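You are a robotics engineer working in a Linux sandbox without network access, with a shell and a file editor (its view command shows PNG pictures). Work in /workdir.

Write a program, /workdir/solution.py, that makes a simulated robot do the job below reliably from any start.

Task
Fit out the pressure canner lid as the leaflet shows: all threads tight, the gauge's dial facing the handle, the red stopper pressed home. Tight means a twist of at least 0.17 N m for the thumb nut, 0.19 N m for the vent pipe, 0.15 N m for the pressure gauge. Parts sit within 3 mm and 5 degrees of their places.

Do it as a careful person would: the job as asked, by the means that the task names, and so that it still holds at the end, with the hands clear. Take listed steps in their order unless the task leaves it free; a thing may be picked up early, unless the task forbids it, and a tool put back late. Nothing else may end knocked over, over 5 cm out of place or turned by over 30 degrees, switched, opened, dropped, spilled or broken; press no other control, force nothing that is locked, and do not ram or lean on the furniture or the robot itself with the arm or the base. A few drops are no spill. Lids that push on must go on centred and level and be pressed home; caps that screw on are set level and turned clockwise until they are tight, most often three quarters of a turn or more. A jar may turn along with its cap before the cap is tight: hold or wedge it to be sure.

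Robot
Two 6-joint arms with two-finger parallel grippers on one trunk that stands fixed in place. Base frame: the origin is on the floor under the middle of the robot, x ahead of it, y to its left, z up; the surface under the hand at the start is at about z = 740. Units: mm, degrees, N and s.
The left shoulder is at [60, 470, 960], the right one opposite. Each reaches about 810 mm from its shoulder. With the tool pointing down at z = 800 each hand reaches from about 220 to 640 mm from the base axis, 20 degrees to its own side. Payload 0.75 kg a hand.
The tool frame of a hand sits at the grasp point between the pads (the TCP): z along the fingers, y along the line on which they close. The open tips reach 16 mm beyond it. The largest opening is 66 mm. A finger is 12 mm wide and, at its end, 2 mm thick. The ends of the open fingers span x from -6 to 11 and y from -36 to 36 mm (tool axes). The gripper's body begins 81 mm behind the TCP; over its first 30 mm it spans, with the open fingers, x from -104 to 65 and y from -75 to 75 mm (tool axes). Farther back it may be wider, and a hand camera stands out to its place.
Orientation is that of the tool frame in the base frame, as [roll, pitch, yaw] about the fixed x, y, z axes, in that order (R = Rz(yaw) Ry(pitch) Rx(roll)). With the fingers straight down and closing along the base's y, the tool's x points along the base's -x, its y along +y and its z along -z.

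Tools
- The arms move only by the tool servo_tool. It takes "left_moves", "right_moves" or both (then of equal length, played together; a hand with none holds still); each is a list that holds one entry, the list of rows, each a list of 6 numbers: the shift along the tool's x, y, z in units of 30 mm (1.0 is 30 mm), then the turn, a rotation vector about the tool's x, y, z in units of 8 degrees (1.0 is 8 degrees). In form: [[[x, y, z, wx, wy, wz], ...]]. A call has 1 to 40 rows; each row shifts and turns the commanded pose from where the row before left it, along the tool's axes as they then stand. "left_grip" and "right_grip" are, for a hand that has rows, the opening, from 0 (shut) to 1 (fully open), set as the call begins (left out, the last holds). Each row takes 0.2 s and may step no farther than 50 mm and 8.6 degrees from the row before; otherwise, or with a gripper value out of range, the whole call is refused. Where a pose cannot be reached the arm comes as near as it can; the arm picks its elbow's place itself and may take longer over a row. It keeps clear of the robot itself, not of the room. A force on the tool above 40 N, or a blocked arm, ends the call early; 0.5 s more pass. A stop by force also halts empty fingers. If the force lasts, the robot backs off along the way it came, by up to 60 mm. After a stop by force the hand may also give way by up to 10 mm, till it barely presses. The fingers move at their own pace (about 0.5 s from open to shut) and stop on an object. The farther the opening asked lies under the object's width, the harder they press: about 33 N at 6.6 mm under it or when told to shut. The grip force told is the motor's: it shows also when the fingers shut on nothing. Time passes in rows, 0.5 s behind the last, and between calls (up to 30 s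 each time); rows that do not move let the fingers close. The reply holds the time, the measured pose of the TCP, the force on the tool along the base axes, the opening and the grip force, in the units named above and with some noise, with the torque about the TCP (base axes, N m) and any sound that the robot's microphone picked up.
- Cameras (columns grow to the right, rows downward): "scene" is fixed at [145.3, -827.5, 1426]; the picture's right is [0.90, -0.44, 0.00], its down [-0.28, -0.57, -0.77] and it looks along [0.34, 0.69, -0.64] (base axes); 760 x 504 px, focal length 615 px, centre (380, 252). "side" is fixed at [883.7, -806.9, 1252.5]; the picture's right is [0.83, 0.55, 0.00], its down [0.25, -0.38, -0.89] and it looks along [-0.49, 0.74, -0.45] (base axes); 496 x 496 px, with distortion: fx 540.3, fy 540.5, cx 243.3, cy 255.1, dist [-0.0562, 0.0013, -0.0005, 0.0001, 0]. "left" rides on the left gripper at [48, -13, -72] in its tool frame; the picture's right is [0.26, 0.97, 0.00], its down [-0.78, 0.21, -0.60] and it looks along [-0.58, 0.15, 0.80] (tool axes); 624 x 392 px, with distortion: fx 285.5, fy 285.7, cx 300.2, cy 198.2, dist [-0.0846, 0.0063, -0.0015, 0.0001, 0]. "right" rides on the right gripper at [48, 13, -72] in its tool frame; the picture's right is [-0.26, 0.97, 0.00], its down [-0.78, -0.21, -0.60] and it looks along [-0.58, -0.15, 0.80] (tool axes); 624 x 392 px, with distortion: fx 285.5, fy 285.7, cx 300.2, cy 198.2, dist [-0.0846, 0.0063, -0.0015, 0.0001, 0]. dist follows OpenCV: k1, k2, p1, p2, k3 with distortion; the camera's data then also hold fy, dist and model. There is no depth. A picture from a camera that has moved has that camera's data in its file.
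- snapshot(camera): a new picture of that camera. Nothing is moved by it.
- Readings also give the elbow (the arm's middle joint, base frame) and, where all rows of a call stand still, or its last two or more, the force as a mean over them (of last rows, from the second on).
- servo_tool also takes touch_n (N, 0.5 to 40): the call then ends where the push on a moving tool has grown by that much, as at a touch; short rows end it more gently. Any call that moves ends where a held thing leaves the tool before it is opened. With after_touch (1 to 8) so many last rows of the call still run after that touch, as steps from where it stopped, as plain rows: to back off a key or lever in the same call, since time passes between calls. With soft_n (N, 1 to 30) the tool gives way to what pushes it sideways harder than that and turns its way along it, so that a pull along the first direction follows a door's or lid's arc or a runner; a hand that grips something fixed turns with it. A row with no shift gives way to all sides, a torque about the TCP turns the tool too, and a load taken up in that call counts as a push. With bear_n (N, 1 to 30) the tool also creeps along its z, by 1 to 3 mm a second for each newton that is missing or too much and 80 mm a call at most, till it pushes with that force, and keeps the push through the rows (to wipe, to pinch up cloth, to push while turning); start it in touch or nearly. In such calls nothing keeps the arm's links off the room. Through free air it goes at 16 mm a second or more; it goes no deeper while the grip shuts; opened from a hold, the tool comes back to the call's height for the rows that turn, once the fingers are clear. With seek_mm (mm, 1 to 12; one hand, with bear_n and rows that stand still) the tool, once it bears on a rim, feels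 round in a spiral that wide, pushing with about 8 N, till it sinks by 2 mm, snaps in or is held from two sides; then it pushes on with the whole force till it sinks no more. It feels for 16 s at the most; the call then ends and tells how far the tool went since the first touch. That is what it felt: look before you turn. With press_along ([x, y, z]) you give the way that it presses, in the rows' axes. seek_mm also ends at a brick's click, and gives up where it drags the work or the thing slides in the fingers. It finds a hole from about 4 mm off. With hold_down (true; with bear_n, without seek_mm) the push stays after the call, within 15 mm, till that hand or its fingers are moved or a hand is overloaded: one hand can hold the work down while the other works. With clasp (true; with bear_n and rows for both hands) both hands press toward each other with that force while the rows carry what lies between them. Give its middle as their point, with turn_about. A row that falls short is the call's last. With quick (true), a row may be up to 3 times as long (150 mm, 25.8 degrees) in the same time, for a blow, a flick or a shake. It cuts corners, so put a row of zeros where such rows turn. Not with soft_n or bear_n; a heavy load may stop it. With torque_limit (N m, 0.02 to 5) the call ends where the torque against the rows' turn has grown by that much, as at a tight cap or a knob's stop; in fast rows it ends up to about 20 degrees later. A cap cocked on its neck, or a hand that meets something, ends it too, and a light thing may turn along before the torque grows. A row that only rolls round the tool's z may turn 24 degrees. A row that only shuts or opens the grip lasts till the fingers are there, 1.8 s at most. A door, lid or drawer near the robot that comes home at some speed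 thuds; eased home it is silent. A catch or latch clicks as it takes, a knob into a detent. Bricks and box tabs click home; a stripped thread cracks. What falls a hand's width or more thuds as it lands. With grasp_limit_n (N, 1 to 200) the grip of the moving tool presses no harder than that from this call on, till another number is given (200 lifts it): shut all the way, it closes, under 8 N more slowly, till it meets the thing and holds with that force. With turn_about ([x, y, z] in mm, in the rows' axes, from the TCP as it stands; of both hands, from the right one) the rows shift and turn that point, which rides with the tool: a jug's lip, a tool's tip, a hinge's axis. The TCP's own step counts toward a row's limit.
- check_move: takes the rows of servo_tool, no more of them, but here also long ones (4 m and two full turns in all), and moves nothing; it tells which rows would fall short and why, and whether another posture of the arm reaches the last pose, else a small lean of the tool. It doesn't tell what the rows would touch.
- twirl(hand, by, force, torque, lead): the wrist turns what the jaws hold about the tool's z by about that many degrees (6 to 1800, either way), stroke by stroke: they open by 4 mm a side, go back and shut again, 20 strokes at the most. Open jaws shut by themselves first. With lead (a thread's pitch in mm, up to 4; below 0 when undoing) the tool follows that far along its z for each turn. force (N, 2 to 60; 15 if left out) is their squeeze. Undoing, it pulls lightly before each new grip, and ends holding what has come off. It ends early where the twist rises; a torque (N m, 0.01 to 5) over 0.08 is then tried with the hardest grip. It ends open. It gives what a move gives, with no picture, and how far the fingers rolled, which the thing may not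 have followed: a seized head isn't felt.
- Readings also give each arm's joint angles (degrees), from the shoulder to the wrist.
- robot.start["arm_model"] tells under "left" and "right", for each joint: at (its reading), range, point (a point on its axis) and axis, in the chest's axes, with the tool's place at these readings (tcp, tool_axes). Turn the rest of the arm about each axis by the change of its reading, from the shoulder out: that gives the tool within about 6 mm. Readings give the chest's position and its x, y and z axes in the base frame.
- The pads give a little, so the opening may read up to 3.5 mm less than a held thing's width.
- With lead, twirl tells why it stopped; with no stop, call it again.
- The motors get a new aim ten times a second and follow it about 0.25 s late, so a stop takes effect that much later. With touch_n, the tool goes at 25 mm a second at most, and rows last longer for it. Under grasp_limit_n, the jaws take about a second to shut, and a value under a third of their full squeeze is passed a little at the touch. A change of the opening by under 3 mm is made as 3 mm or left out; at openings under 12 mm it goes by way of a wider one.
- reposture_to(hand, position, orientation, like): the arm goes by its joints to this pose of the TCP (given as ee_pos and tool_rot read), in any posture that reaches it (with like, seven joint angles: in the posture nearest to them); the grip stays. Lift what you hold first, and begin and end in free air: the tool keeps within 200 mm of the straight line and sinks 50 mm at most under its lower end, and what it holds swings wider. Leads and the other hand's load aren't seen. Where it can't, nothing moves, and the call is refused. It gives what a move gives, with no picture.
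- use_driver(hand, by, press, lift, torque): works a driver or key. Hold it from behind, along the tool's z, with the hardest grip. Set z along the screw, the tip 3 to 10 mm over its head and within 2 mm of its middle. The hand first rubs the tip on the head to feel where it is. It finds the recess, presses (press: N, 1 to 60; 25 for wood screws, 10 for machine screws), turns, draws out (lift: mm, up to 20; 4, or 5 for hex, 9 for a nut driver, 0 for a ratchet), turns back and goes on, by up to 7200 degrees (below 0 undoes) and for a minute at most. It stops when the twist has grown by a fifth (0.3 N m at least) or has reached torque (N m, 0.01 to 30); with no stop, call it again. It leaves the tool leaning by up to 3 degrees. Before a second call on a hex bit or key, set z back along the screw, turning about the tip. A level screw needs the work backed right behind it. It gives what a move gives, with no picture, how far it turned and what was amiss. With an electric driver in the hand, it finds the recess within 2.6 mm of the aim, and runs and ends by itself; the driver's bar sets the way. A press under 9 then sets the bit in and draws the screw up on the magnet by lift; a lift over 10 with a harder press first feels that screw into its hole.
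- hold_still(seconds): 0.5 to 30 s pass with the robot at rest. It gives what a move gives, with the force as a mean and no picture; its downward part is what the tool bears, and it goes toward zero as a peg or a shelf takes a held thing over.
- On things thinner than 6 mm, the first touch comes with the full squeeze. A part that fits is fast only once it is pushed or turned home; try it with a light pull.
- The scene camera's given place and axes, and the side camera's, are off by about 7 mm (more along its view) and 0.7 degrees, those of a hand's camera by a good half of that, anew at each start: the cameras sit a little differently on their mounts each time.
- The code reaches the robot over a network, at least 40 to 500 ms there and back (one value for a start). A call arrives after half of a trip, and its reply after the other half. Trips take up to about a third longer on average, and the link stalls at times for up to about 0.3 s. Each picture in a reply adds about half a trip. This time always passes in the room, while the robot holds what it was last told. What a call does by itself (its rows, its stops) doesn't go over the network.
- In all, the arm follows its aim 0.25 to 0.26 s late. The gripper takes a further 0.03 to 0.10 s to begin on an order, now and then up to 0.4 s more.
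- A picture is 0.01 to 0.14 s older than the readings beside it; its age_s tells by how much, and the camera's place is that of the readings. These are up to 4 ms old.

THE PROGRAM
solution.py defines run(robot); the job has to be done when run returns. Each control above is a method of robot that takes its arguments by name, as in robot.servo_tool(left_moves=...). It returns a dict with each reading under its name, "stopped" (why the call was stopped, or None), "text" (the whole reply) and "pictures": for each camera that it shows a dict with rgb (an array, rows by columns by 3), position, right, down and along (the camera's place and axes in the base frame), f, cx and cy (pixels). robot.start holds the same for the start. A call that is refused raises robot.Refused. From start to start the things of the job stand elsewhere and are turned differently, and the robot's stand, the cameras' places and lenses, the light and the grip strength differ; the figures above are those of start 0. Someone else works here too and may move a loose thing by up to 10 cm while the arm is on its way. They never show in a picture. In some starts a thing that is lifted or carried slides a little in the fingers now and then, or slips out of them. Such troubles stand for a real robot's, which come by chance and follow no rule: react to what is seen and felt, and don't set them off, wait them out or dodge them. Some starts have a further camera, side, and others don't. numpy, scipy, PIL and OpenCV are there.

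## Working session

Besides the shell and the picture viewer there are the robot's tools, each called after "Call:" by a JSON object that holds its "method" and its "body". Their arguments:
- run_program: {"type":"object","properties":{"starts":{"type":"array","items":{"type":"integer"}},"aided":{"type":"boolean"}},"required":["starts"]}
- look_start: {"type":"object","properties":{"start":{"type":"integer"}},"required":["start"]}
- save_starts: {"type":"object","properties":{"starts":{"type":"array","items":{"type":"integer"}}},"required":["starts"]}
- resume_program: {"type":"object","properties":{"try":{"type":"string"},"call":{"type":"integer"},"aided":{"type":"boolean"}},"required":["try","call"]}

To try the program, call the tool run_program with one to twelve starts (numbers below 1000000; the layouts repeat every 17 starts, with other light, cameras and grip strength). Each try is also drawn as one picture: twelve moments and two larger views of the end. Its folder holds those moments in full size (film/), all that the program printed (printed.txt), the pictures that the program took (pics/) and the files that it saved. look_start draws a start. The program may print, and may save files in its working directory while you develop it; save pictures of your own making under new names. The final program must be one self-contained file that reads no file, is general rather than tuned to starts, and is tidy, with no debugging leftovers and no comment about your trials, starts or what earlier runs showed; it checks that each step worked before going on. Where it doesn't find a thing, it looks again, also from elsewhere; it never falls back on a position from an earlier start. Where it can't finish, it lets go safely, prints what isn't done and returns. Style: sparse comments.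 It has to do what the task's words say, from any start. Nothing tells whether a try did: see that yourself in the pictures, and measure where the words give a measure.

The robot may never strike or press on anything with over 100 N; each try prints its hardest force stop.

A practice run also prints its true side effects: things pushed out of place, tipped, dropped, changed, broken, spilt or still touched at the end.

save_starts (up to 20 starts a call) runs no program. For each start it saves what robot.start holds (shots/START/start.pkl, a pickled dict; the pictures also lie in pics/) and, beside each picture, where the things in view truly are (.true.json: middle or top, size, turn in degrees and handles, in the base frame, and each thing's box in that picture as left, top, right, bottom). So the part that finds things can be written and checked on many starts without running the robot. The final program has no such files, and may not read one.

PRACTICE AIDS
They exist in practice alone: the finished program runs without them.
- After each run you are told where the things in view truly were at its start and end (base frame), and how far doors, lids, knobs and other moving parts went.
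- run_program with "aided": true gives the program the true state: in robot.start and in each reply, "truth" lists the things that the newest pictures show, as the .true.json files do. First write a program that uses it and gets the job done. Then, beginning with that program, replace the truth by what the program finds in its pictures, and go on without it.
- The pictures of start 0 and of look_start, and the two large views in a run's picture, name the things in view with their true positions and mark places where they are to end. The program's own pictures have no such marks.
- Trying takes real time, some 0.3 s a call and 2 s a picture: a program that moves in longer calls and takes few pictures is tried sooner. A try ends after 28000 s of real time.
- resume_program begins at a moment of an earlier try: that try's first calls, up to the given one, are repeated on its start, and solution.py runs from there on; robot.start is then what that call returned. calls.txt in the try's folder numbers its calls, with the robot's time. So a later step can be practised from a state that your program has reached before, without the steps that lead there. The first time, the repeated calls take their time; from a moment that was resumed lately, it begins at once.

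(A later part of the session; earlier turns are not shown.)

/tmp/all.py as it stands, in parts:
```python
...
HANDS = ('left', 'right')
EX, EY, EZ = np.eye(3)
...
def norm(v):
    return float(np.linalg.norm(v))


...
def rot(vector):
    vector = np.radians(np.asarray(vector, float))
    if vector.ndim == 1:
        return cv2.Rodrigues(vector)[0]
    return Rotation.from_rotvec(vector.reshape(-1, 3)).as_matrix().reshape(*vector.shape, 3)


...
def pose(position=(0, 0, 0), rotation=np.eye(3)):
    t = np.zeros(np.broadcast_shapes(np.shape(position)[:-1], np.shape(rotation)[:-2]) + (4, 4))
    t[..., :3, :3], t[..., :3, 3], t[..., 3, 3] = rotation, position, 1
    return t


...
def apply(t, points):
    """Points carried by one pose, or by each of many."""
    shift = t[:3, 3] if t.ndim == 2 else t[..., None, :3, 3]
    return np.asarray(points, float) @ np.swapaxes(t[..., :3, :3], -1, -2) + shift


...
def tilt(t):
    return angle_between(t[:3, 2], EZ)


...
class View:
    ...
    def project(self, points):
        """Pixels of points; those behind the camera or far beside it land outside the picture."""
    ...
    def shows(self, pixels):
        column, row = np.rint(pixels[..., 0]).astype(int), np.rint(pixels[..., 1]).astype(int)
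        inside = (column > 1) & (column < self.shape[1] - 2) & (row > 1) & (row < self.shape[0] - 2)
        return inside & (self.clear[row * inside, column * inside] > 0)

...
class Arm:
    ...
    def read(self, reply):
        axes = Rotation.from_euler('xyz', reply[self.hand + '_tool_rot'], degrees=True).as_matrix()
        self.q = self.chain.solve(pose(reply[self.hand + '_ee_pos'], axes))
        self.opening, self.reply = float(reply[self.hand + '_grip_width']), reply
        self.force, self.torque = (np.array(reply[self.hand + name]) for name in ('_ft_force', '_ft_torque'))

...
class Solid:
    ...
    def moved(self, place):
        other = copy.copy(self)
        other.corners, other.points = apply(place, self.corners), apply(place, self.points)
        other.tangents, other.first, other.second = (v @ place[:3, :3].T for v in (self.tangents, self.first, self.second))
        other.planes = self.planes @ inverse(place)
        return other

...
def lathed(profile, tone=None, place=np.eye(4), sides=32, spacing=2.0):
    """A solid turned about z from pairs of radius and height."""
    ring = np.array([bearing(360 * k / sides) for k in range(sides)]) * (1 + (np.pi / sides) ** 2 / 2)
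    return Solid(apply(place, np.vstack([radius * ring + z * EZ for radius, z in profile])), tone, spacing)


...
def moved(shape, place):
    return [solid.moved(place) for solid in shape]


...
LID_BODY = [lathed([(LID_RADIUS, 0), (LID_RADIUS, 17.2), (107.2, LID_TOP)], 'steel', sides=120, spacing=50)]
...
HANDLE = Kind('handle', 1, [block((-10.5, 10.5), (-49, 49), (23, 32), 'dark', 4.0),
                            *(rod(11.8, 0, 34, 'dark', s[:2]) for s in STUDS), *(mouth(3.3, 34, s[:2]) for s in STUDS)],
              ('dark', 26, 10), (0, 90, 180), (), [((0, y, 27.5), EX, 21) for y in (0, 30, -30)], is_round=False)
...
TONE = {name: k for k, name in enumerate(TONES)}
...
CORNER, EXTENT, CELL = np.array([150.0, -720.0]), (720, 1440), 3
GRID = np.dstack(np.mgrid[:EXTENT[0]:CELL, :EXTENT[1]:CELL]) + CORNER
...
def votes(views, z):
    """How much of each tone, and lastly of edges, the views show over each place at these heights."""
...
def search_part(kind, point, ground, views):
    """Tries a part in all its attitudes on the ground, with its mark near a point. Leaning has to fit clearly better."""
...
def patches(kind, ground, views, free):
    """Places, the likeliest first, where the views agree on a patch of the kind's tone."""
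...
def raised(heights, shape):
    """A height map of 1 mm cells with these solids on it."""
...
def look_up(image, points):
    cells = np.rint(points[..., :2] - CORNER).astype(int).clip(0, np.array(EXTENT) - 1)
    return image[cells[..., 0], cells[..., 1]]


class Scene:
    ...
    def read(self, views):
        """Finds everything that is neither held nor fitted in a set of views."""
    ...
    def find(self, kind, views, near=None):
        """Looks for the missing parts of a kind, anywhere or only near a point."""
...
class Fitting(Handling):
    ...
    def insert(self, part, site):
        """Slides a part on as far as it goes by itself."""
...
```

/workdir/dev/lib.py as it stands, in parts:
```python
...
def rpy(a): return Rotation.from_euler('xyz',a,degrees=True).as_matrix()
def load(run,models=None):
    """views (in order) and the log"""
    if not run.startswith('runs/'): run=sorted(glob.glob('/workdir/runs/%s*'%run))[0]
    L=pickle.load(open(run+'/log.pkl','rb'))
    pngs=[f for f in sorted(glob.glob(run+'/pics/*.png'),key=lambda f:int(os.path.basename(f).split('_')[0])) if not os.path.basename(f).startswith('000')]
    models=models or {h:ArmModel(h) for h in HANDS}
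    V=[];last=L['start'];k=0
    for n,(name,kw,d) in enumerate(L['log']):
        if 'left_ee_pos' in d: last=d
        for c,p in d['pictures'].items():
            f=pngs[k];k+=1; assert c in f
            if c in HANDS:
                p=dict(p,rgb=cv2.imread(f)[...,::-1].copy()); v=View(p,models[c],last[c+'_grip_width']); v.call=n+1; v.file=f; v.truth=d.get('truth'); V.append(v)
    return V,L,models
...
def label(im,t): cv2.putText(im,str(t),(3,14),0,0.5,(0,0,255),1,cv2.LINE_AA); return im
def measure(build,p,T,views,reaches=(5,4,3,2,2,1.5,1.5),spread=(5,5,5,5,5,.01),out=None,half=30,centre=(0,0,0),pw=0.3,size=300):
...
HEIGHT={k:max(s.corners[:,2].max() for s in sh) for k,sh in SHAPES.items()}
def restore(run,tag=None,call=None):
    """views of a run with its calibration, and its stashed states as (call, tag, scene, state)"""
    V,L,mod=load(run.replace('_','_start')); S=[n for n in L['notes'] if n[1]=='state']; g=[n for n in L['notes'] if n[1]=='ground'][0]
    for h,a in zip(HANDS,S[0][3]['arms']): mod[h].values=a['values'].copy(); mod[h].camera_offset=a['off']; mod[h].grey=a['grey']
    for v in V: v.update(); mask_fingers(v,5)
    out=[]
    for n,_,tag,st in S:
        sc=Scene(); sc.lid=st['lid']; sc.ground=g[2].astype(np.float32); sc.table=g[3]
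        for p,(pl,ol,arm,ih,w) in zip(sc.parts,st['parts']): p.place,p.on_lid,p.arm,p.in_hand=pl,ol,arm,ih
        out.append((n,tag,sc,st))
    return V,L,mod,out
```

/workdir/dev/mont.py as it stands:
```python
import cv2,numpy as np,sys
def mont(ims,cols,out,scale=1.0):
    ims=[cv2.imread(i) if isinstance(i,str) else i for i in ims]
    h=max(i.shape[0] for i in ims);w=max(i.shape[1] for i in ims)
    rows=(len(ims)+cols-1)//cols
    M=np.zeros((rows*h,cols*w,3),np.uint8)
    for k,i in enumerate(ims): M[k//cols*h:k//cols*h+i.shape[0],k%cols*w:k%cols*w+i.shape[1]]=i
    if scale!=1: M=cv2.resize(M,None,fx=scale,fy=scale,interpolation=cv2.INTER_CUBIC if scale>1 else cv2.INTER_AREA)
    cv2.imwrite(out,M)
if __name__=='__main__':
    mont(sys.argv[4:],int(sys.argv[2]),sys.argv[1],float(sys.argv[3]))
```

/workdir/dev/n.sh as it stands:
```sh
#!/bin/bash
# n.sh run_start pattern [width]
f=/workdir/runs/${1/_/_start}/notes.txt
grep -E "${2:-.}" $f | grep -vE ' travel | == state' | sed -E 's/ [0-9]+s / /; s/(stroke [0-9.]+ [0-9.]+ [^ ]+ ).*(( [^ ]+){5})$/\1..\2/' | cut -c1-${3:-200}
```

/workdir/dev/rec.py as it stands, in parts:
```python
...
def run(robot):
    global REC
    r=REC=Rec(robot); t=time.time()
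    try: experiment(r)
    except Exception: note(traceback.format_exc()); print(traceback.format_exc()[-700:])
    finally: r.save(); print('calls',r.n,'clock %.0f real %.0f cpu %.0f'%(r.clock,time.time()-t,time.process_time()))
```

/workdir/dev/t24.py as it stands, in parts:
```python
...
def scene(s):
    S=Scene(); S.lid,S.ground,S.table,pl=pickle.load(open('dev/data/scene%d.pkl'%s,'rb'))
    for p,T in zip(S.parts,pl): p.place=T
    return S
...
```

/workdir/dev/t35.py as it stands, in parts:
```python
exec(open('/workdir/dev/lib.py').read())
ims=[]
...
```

View /workdir/v/a.png

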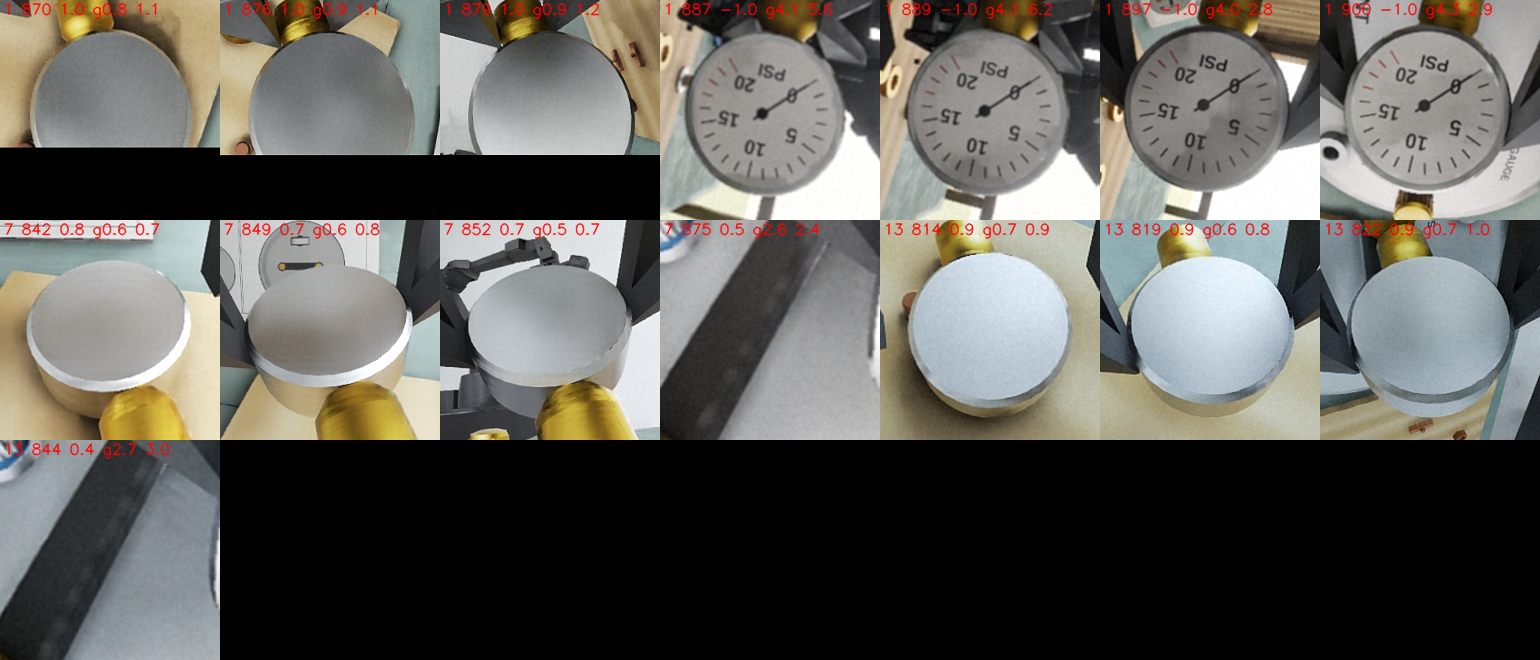

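```bash
cd /workdir && dev/n.sh 022_15 . 170 | head -40; dev/n.sh 022_1 "down|insert (reg|first w|second w|vent|wash|first t|second t|hand)" 170 | cut -c1-170; python3 - <<'E'
import pickle
L=pickle.load(open('/workdir/runs/022_start15/log.pkl','rb'))
print([ (n+1,list(l[2]['pictures'])[0][0]) for n,l in enumerate(L['log']) if l[2]['pictures'] and 70<n<135])
E
```

```text
#80 calibrated 232 0.36 0.74
#80 find lid 0.68
#80 found handle 1.31 [571.7 352.9 763.2] 5.08
#80 found gauge 1.32 [453.1 -197.0 761.3] 90.01
#80 found weight ring 1.52 [556.0 -278.3 755.7] 0.00
#80 found weight ring 1.45 [564.4 -188.7 755.0] 0.00
#80 found regulator 1.35 [303.5 -236.8 773.6] 0.02
#80 found thumb nut 1.59 [383.9 472.0 758.0] 0.00
#80 found thumb nut 1.34 [345.2 329.0 756.2] 0.00
#80 found washer 1.75 [410.4 338.2 758.5] 0.00
#80 found washer 1.62 [410.1 398.3 758.6] 0.00
#80 found stopper 1.42 [513.7 503.6 748.3] 32.17
#80 found vent pipe 1.31 [301.8 274.4 759.3] 105.00
#80 STEP handle
#86 locate handle 0.13 0.38 [2.6 -2.4 1.1] 5.08 2.56 180.00
#174 find lid 0.69
#174 found handle 0.94 [669.4 338.2 757.7] 178.73
#174 found gauge 1.31 [453.2 -197.3 761.5] 90.01
#174 found weight ring 1.49 [555.8 -278.3 756.1] 0.00
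#174 found weight ring 1.48 [564.2 -188.8 755.1] 0.00
#174 found regulator 1.37 [303.3 -236.9 773.8] 0.01
#174 found thumb nut 1.59 [384.1 472.2 757.6] 0.00
#174 found thumb nut 1.35 [345.2 328.9 756.5] 0.00
#174 found washer 1.79 [410.2 338.4 758.8] 0.00
#174 found washer 1.75 [410.1 398.4 758.7] 0.00
#174 found stopper 1.42 [513.8 503.7 748.0] 32.93
#174 found vent pipe 1.26 [301.9 274.4 759.3] 104.99
#180 locate handle 0.67 0.29 [0.5 0.2 0.5] 178.73 179.54 0.00
#268 find lid 0.68
#268 found gauge 1.33 [453.2 -197.4 761.7] 90.01
#268 found weight ring 1.51 [555.9 -278.4 756.1] 0.00
#268 found weight ring 1.46 [564.5 -189.0 755.0] 0.00
#268 found regulator 1.35 [303.4 -236.9 773.9] 0.01
#268 found thumb nut 1.46 [383.9 472.3 757.4] 0.00
#268 found thumb nut 1.30 [345.1 328.9 756.3] 0.00
#268 found washer 1.80 [410.3 338.4 758.8] 0.00
#268 found washer 1.68 [409.9 398.2 758.9] 0.00
#268 found stopper 1.35 [513.0 500.5 750.5] 90.00
#268 found vent pipe 1.28 [301.6 274.3 759.2] 105.00
#344 find lid 0.68
#110 insert handle 0 [-0.2 0.2 2.9] [0.5 -0.3 3.1] [0.5 -0.1 -1.2] [-0.5 0.3 -5.3] [0.0 -0.4 -6.2] [0.8 -1.3 3.5]
#111   down 65.80 [-0.4 0.0 66.1] [-3.1 4.3 2.3]
#112   down 57.80 [-0.1 -0.6 59.3] [-1.7 1.1 3.0]
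#113   down 49.80 [-0.2 -0.1 50.7] [-3.4 3.3 3.4]
#114   down 41.80 [-0.0 -0.6 44.1] [1.5 -1.6 3.4]
#115   down 33.80 [-0.2 -0.2 37.0] [-1.8 3.0 6.5]
#141 put down thumb nut 0.86 [285.0 36.0 742.2] 0.00
#180 insert second thumb nut 0 [-0.6 -0.2 2.8] [0.4 -0.1 1.9] [0.2 -0.1 -1.2] [0.3 0.1 -2.7] [0.4 0.2 -3.0] [2.1 1.5 13.5]
#394 put down thumb nut 0.87 [285.0 36.0 742.2] 0.00
#427 insert first thumb nut 0 [-0.2 -0.1 3.1] [-0.1 -0.9 -1.0] [-0.1 -0.9 -1.3] [0.7 0.1 -3.3] [-0.5 0.4 -6.4] [1.3 0.7 7.5]
#640 insert washer of the vent 0 [-0.0 -0.0 3.3] [1.6 -2.2 3.7] [0.9 0.5 -2.5] [1.0 -0.2 -4.3] [1.2 -0.4 -8.6] [-2.3 5.5 4.4]
#641   down 42.50 [1.1 0.3 43.1] [-0.3 1.9 3.4]
#681 insert washer of the gauge 0 [-0.4 1.2 1.7] [1.0 -0.7 1.8] [0.8 -0.6 -1.5] [0.7 -1.2 -4.2] [0.7 -0.8 -7.8] [2.2 -2.0 3.3]
#682   down 42.50 [1.0 -0.9 45.4] [-11.9 10.4 6.6]
#742 insert vent pipe 0 [0.1 0.0 3.6] [-0.2 0.2 1.2] [-0.1 0.0 -1.7] [-0.8 0.8 -3.4] [-0.9 0.9 -4.4] [-1.6 -2.2 8.1]
#1543 insert regulator 0 [-0.3 -0.1 4.1] [0.0 -0.0 1.3] [0.2 -0.3 -2.9] [0.2 0.2 -3.4] [0.3 -0.6 -11.0] [1.7 2.9 3.2]
#1544   down 79.50 [-0.5 0.1 78.6] [0.6 0.6 -0.5]
#1545   down 71.50 [0.5 -0.1 72.2] [0.5 1.0 3.5]
#1546   down 63.50 [0.8 0.5 68.9] [-0.6 -0.8 12.3]
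#1579 insert first weight ring 0 [0.2 -0.1 2.9] [1.6 0.7 2.4] [1.2 0.4 -1.6] [-0.2 0.4 -5.5] [0.0 -0.4 -8.5] [-2.2 -2.8 2.7]
#1580   down 101.50 [-0.5 -0.5 101.9] [-4.9 -7.0 1.0]
#1581   down 93.50 [0.3 0.0 95.1] [1.3 2.1 2.8]
#1582   down 85.50 [1.0 0.3 86.9] [1.3 1.8 3.1]
#1583   down 77.50 [1.2 0.9 79.0] [0.5 1.9 3.2]
#1584   down 69.50 [0.6 0.0 71.3] [1.3 0.8 2.9]
#1619 insert second weight ring 0 [0.6 -0.4 3.2] [-0.2 -0.3 1.5] [0.7 -0.3 -2.0] [0.0 -0.9 -6.6] [0.7 0.0 -8.2] [2.3 3.2 3.8]
#1620   down 95.50 [0.5 -0.5 96.1] [0.8 0.9 3.4]
#1621   down 87.50 [1.1 1.0 89.4] [-3.5 -2.0 1.7]
#1622   down 79.50 [0.7 0.2 80.2] [-1.2 -0.1 3.5]
[(72, 'r'), (75, 'r'), (78, 'r'), (83, 'l'), (86, 'l'), (89, 'l'), (92, 'l'), (95, 'l'), (98, 'l'), (101, 'l'), (104, 'l'), (107, 'l'), (110, 'l'), (113, 'l'), (116, 'l'), (119, 'l'), (122, 'l'), (125, 'l'), (128, 'l'), (131, 'l'), (134, 'l')]
```

```bash
cd /workdir && python3 dev/show.py 022_15 3 520 83n 86n 89n 177n 180n 92n
```

```text
(no output)
```

View /workdir/v/a.png

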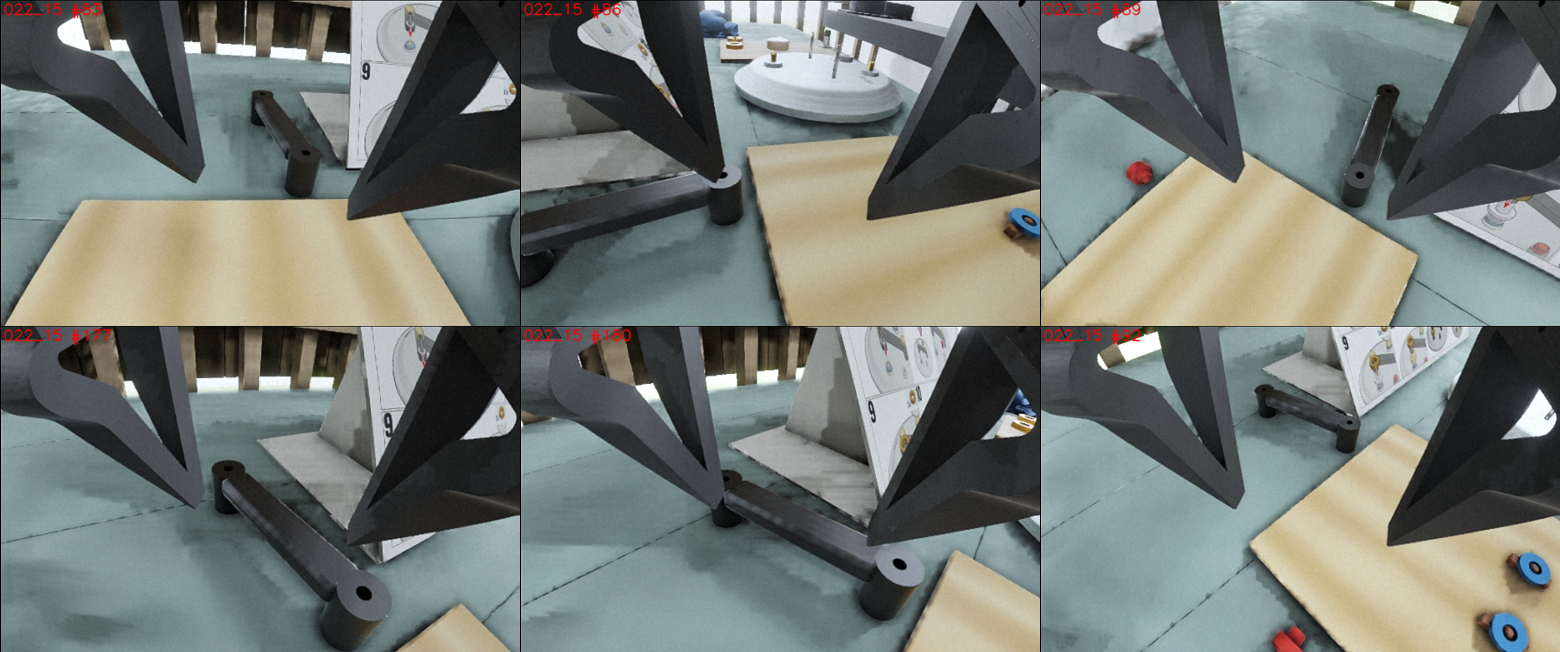

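```bash
cd /workdir && cat > dev/t36.py <<'E'
exec(open('/workdir/dev/lib.py').read())
def note(*a): print(*a)
V,L,mod,S=restore('022_15'); sc=S[0][2]
views=[v for v in V if 83<=v.call<=98]
print('ground along',[ (x,float(look_up(sc.ground,np.array([x,345.,0]))), bool(sc.table[int((x-150)/3),int((345+720)/3)])) for x in range(590,760,20)])
h=sc.parts[0]; h.place=None; sc.find(HANDLE,views,np.array([571,353,763.])); print(h.place)
for pt,g in (((667,345),740),((669,338),740),((660,350),740)):
    p,s=search_part(HANDLE,np.array(pt),g,views); print(pt,s,apply(p,HANDLE.middle),tilt(p))
p,s=search_part(HANDLE,np.array((667,345)),740,[v for v in V if v.call in(177,180)]); print(s,apply(p,HANDLE.middle),tilt(p))
im=cv2.applyColorMap(np.uint8(((sc.ground-738)*2).clip(0,255)),cv2.COLORMAP_JET)[::-1,::-1].copy()
cv2.circle(im,(1440-1-(345+720),720-1-(667-150)),5,(255,255,255),2)
t=np.kron(sc.table,np.ones((3,3)))[::-1,::-1]; im[t==0]//=2
cv2.imwrite('/workdir/v/a.png',cv2.resize(im,None,fx=.7,fy=.7))
E
python3 dev/t36.py
```

```text
ground along [(590, 749.5, True), (610, 739.0, True), (630, 739.0, True), (650, 739.0, True), (670, 739.0, True), (690, 739.0, True), (710, 739.0, True), (730, 739.0, True), (750, 739.0, True)]
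None
(667, 345) 1.1969655 [670.04 338.09 757.82] 0.039390718245617594
(669, 338) 1.1969728 [670.04 338.09 757.82] 0.0397673522397477
(660, 350) 1.1743279 [670.04 337.95 757.81] 0.7388794510480402
1.1117368 [669.86 338.58 758.38] 0.010116161364349332
```

View /workdir/v/a.png

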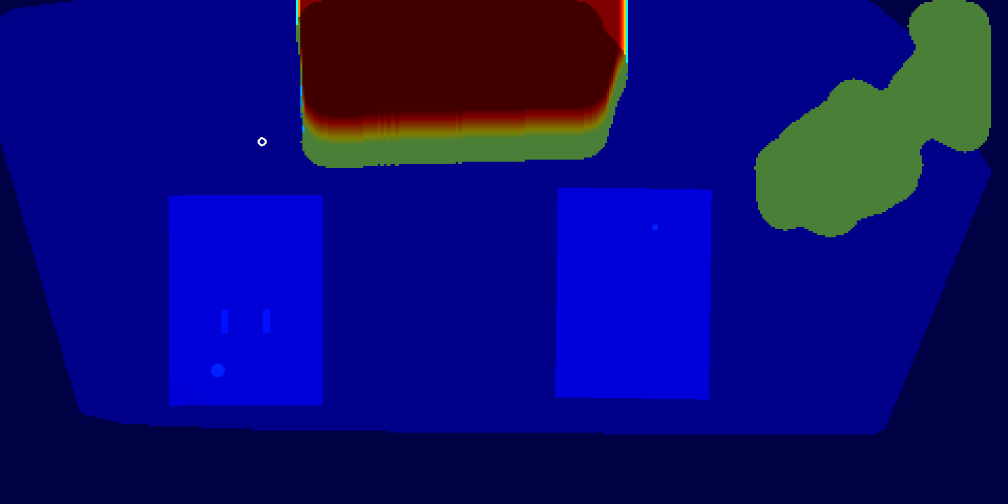

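```bash
cd /workdir && cat > dev/t36.py <<'E'
exec(open('/workdir/dev/lib.py').read())
def note(*a): print(*a)
V,L,mod,S=restore('022_15'); sc=S[0][2]
ims=[]
for lo,hi in ((83,98),(177,192),(99,174)):
    views=[v for v in V if lo<=v.call<=hi]
    ground = raised(sc.ground, moved(LID_BODY, sc.lid))[::CELL, ::CELL]
    free = ndimage.binary_dilation(sc.table, iterations=5)&(np.linalg.norm(GRID - [571,353], axis=2) < 130)
    for cell in patches(HANDLE,ground,views,free)[:4]:
        t=time.time(); p,s=search_part(HANDLE,GRID[cell],ground[cell],views); print(GRID[cell],s,apply(p,HANDLE.middle),tilt(p),time.time()-t)
    print()
    t=votes(views,ground+28)[TONE['dark']][110:220,310:400]; ims.append(cv2.resize(cv2.cvtColor(np.uint8(255*t),cv2.COLOR_GRAY2BGR)[::-1,::-1],None,fx=4,fy=4))
    t=votes(views,ground+12)[TONE['dark']][110:220,310:400]; ims.append(cv2.resize(cv2.cvtColor(np.uint8(255*t),cv2.COLOR_GRAY2BGR)[::-1,::-1],None,fx=4,fy=4))
mont(ims,4,'/workdir/v/a.png')
E
python3 dev/t36.py
```

```text
bash:  6405 Killed                     python3 dev/t36.py
```

View /workdir/v/a.png

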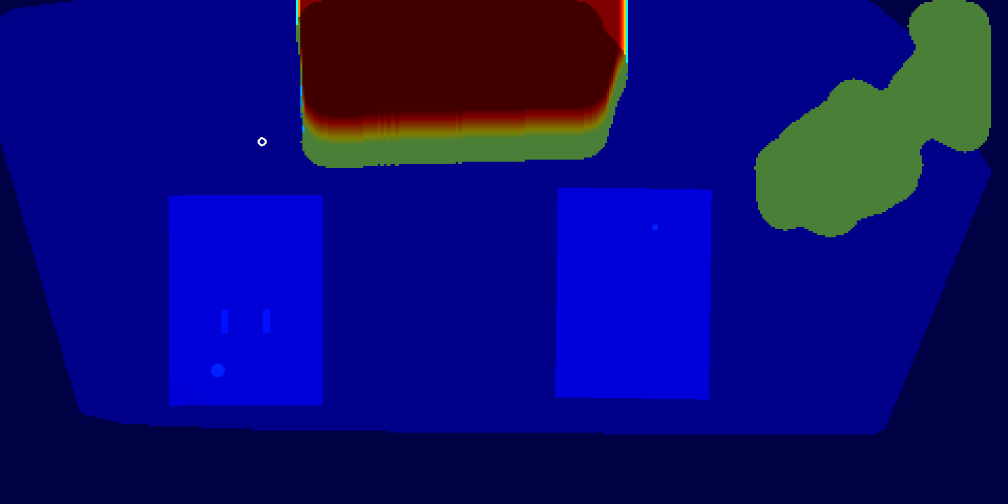

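```bash
cd /workdir && python3 - <<'E'
s=open('dev/lib.py').read()
s=s.replace("def load(run,models=None):","def load(run,models=None,only=None):").replace("            if c in HANDS:\n                p=dict(p,rgb","            if c in HANDS and (only is None or only(n+1)):\n                p=dict(p,rgb")
s=s.replace("def restore(run,tag=None,call=None):","def restore(run,only=None):").replace("V,L,mod=load(run.replace('_','_start')); S=","V,L,mod=load(run.replace('_','_start'),None,only); S=")
open('dev/lib.py','w').write(s)
E
sed -i "s/restore('022_15')/restore('022_15',lambda n:80<n<193)/" dev/t36.py; python3 dev/t36.py
```

```text
[633. 327.] 0.41917184 [647.18 333.11 757.93] 1.0941013536351434 3.363996744155884
[636. 327.] 0.38751018 [643.22 331.51 756.56] 0.002102032157053257 3.3289132118225098
[639. 327.] 0.4719193 [654.55 335.67 758.82] 1.700908148300094 3.2725234031677246
[642. 327.] 0.47362852 [655.66 333.78 756.81] 2.011975269149584 3.2584447860717773

[633. 327.] 0.39715236 [638.88 332.02 758.09] 0.0014975304143387646 3.826906681060791
[636. 327.] 0.39823177 [638.99 331.95 757.98] 0.002187564854141201 3.8174240589141846
[639. 327.] 0.46896428 [654.36 333.63 757.61] 3.9545137896430758 3.9056882858276367
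[642. 327.] 0.48246264 [655.6  333.86 757.64] 4.359672201603753 3.764183521270752

[636. 330.] 0.60487336 [658.92 335.37 757.83] 7.509207909428617 2.949967861175537
[663. 306.] 0.698879 [669.38 311.03 757.45] 0.011781431041709301 2.8882365226745605
[678. 327.] 1.111849 [669.85 338.26 757.76] 0.6256049278890863 2.931396961212158
[594. 345.] 0.54652137 [594.77 344.61 768.05] 160.72888504189737 2.946546792984009
```

View /workdir/v/a.png

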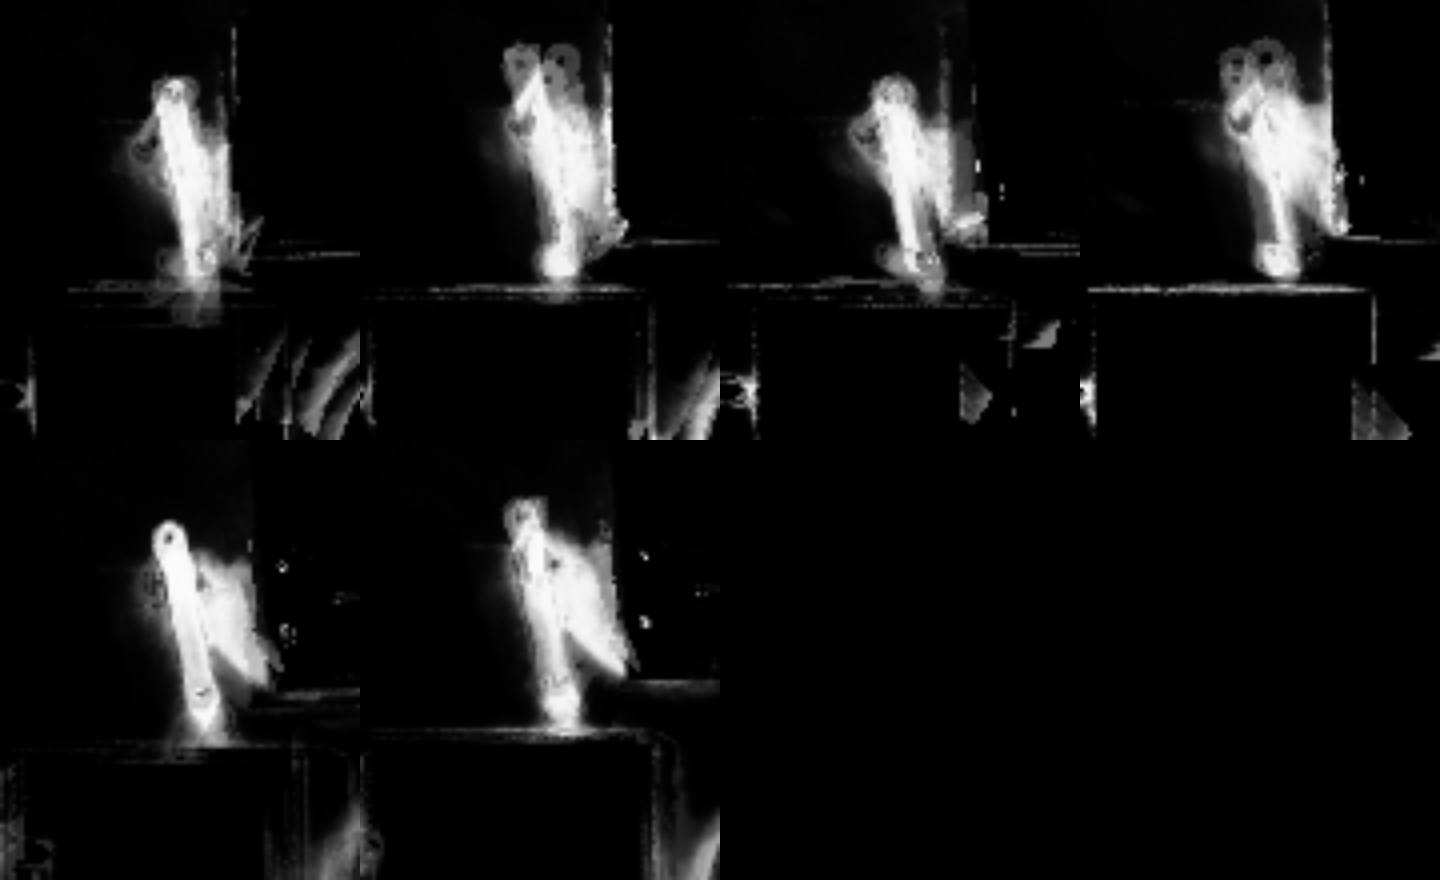

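```bash
cd /workdir && cat > dev/t37.py <<'E'
exec(open('/workdir/dev/lib.py').read())
import glob
best=[]
for run in ('022_1',):
    V,L,mod,S=restore(run,lambda n:n<80 or 1296<n<1305 or 1620<n)
    for v in V:
        pass
im=cv2.imread('/workdir/start0/pics/000_scene.png'); print(im.shape)
print(sorted(glob.glob('/workdir/v/*'))[:40])
E
ls v | head -50
```

```text
a.png
b.png
m.png
o00.png
o01.png
o02.png
o03.png
o04.png
o05.png
o06.png
o07.png
o08.png
o09.png
o10.png
o11.png
o12.png
o13.png
o14.png
o15.png
o16.png
```

```bash
cd /workdir && cat > dev/t37.py <<'E'
exec(open('/workdir/dev/lib.py').read())
# rectify the top rows of the leaflet from the nearest views
res=[]
for run in ('022_1','022_13','022_7'):
    V,L,mod,S=restore(run,lambda n:n<81); sc=S[0][2]
    white=sc.ground>sc.ground.min()+100; white[:, :300]=False; white[:,-300:]=False; white[:300]=False
    ys=np.flatnonzero((sc.ground[600]>900)); yc=ys.mean()-720; x0=np.flatnonzero(sc.ground[:,int(ys.mean())]>800); x0=x0[x0>380][0]+150
    for v in V:
        c=np.array([x0+130,yc,930.]); 
        if v.shows(v.project(c+np.array([[0,150,0],[0,-150,0],[0,0,0],[20,0,40]]))).all(): res.append((norm(v.eye-c),run,v.call,v,c))
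res.sort(key=lambda r:r[0]); ims=[]
for d,run,n,v,c in res[:4]:
    Y,Z=np.meshgrid(np.linspace(230,-230,780),np.linspace(110,-110,380)); P=c+Y[...,None]*EY+Z[...,None]*np.array([.55,0,.83])
    ims.append(label(cv2.remap(v.rgb[...,::-1].copy(),v.project(P).astype(np.float32),None,cv2.INTER_CUBIC),'%s %d'%(run,n)))
mont(ims,2,'/workdir/v/a.png')
E
python3 dev/t37.py
```

```text
Traceback (most recent call last):
  File "/workdir/dev/t37.py", line 15, in <module>
    mont(ims,2,'/workdir/v/a.png')
    ~~~~^^^^^^^^^^^^^^^^^^^^^^^^^^
  File "/workdir/dev/mont.py", line 4, in mont
    h=max(i.shape[0] for i in ims);w=max(i.shape[1] for i in ims)
ValueError: max() iterable argument is empty
```

View /workdir/v/a.png

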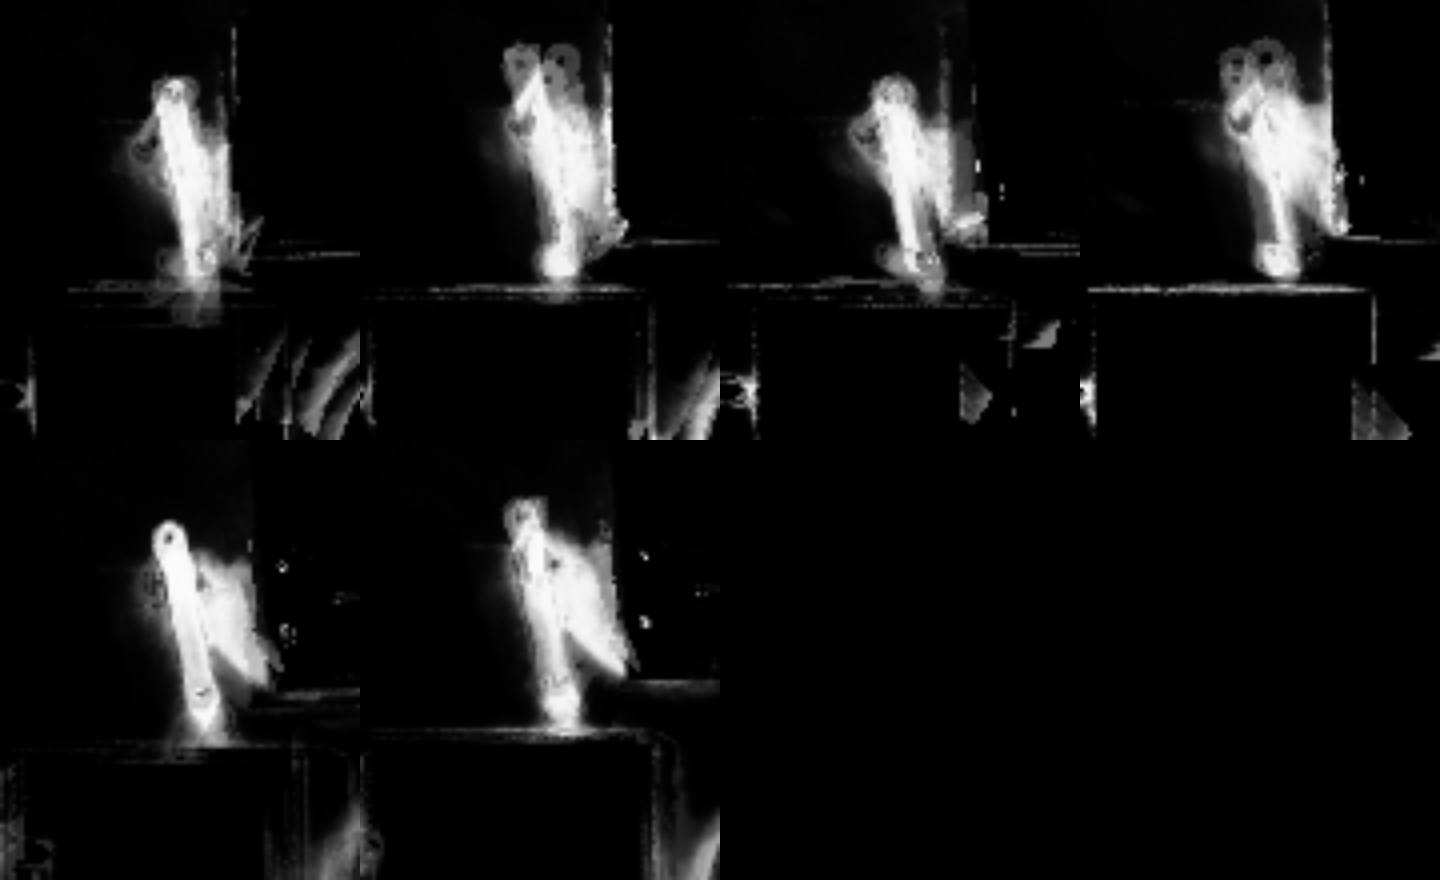

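```bash
cd /workdir && cat > dev/t37.py <<'E'
exec(open('/workdir/dev/lib.py').read())
res=[]
for run in ('022_1','022_13','022_7'):
    V,L,mod,S=restore(run,lambda n:n<135); sc=S[0][2]
    ys=np.flatnonzero((sc.ground[600]>900)); yc=ys.mean()-720; x0=np.flatnonzero(sc.ground[:,int(ys.mean())]>800); x0=x0[x0>380][0]+150
    for v in V:
        c=np.array([x0+120,yc,915.]); P=c+np.array([[0,y,0] for y in (-100,-50,0,50,100)])
        k=v.shows(v.project(P)).mean()
        if k>0.5: res.append((norm(v.eye-c)/k,run,v.call,v,c))
    del V
res.sort(key=lambda r:r[0]); ims=[]; print([r[:3] for r in res[:8]])
for d,run,n,v,c in res[:4]:
    Y,Z=np.meshgrid(np.linspace(230,-230,780),np.linspace(110,-110,380)); P=c+Y[...,None]*EY+Z[...,None]*np.array([.55,0,.83])
    ims.append(label(cv2.remap(v.rgb[...,::-1].copy(),v.project(P).astype(np.float32),None,cv2.INTER_CUBIC),'%s %d'%(run,n)))
mont(ims,2,'/workdir/v/a.png')
E
python3 dev/t37.py
```

```text
[(np.float64(589.9417557333772), '022_1', 78), (np.float64(756.5424089044649), '022_1', 40), (np.float64(772.781418594907), '022_7', 72)]
```

```bash
cd /workdir && python3 - <<'E'
import cv2,glob,sys
sys.path.insert(0,'dev'); from mont import mont
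import numpy as np
a=cv2.imread('v/a.png')[:380]
im=cv2.imread(glob.glob('shots/1/pics/*scene.png')[0]); print(im.shape)
c=cv2.resize(im[50:300,440:740],None,fx=3.2,fy=3.2,interpolation=cv2.INTER_CUBIC)
mont([a[:,:960],c[:560]],1,'v/a.png')
E
```

```text
(504, 760, 3)
```

View /workdir/v/a.png

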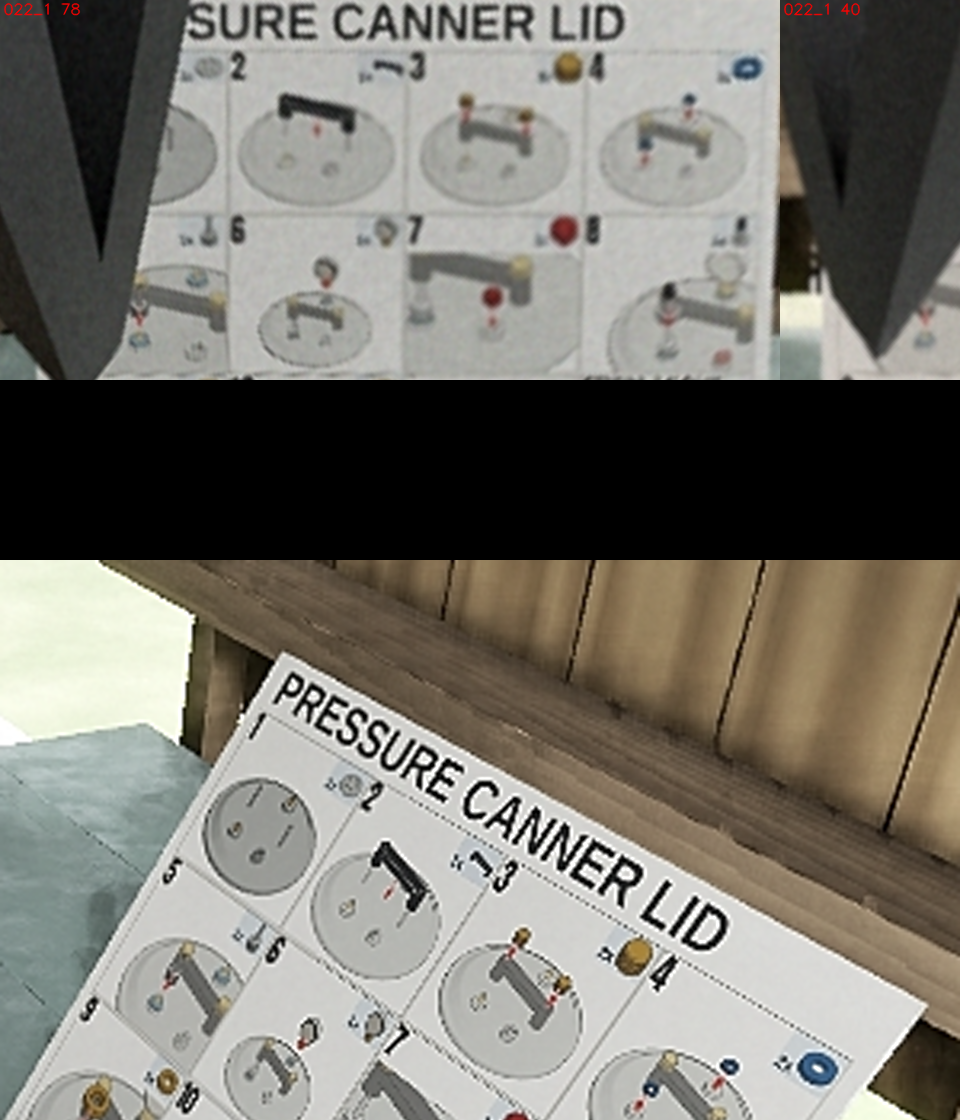

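```bash
cd /workdir && cat > dev/t38.py <<'E'
exec(open('/workdir/dev/lib.py').read())
def build(p):
    zc,R,h,r,zs,zt,rt=p
    return [lathed([(R-2, -h), (R, -h+2), (R, h-2), (R-2, h)], 'steel', pose([0, 0, zc], rot(90 * EY)), 48, 2.0), lathed([(r, 0), (r, zs), (rt, zt)], 'brass',spacing=1.0)]
ims=[]
for run,calls in (('022_1',(864,867,870)),('022_7',(834,839,842)),('022_13',(806,811,814)),('022_1',(1301,1304))):
    V,L,mod,S=restore(run,lambda n:calls[0]-3<=n<=calls[-1]); 
    T=[k for k in L['kept'] if k[0]==calls[-1]][-1][2]
    print(run,[v.call for v in V])
    p,T,im=measure(build,[46,28,11,11.1,14.6,20.3,5.4],T,V,spread=(5,5,5,5,5,5),half=48,centre=(0,0,36),size=300); ims+=im
mont(ims[:10],5,'/workdir/v/a.png')
E
python3 dev/t38.py
```

```text
022_1 [861, 864, 867, 870]
med 0.30 p [45.83 28.   11.36 11.5  13.99 20.99  6.16] at [ 471.43 -346.07  765.1 ] z [ 0.67 -0.74 -0.01] x [ 0.01 -0.    1.  ]
022_7 [831, 836, 839, 842]
med 0.30 p [45.94 27.98 11.1  11.3  14.34 20.72  5.89] at [ 478.56 -255.21  763.3 ] z [ 0.91  0.41 -0.01] x [0.01 0.   1.  ]
022_13 [803, 808, 811, 814]
med 0.30 p [46.31 28.   11.44 11.32 14.97 19.67  4.81] at [ 482.81 -282.07  763.65] z [-0.76  0.65 -0.02] x [-0.01  0.02  1.  ]
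022_1 [1301, 1304]
med 0.20 p [46.41 27.86 11.45 11.59 13.2  20.3   5.4 ] at [ 478.76 -102.57  789.67] z [0. 0. 1.] x [-0.99  0.12 -0.  ]
```

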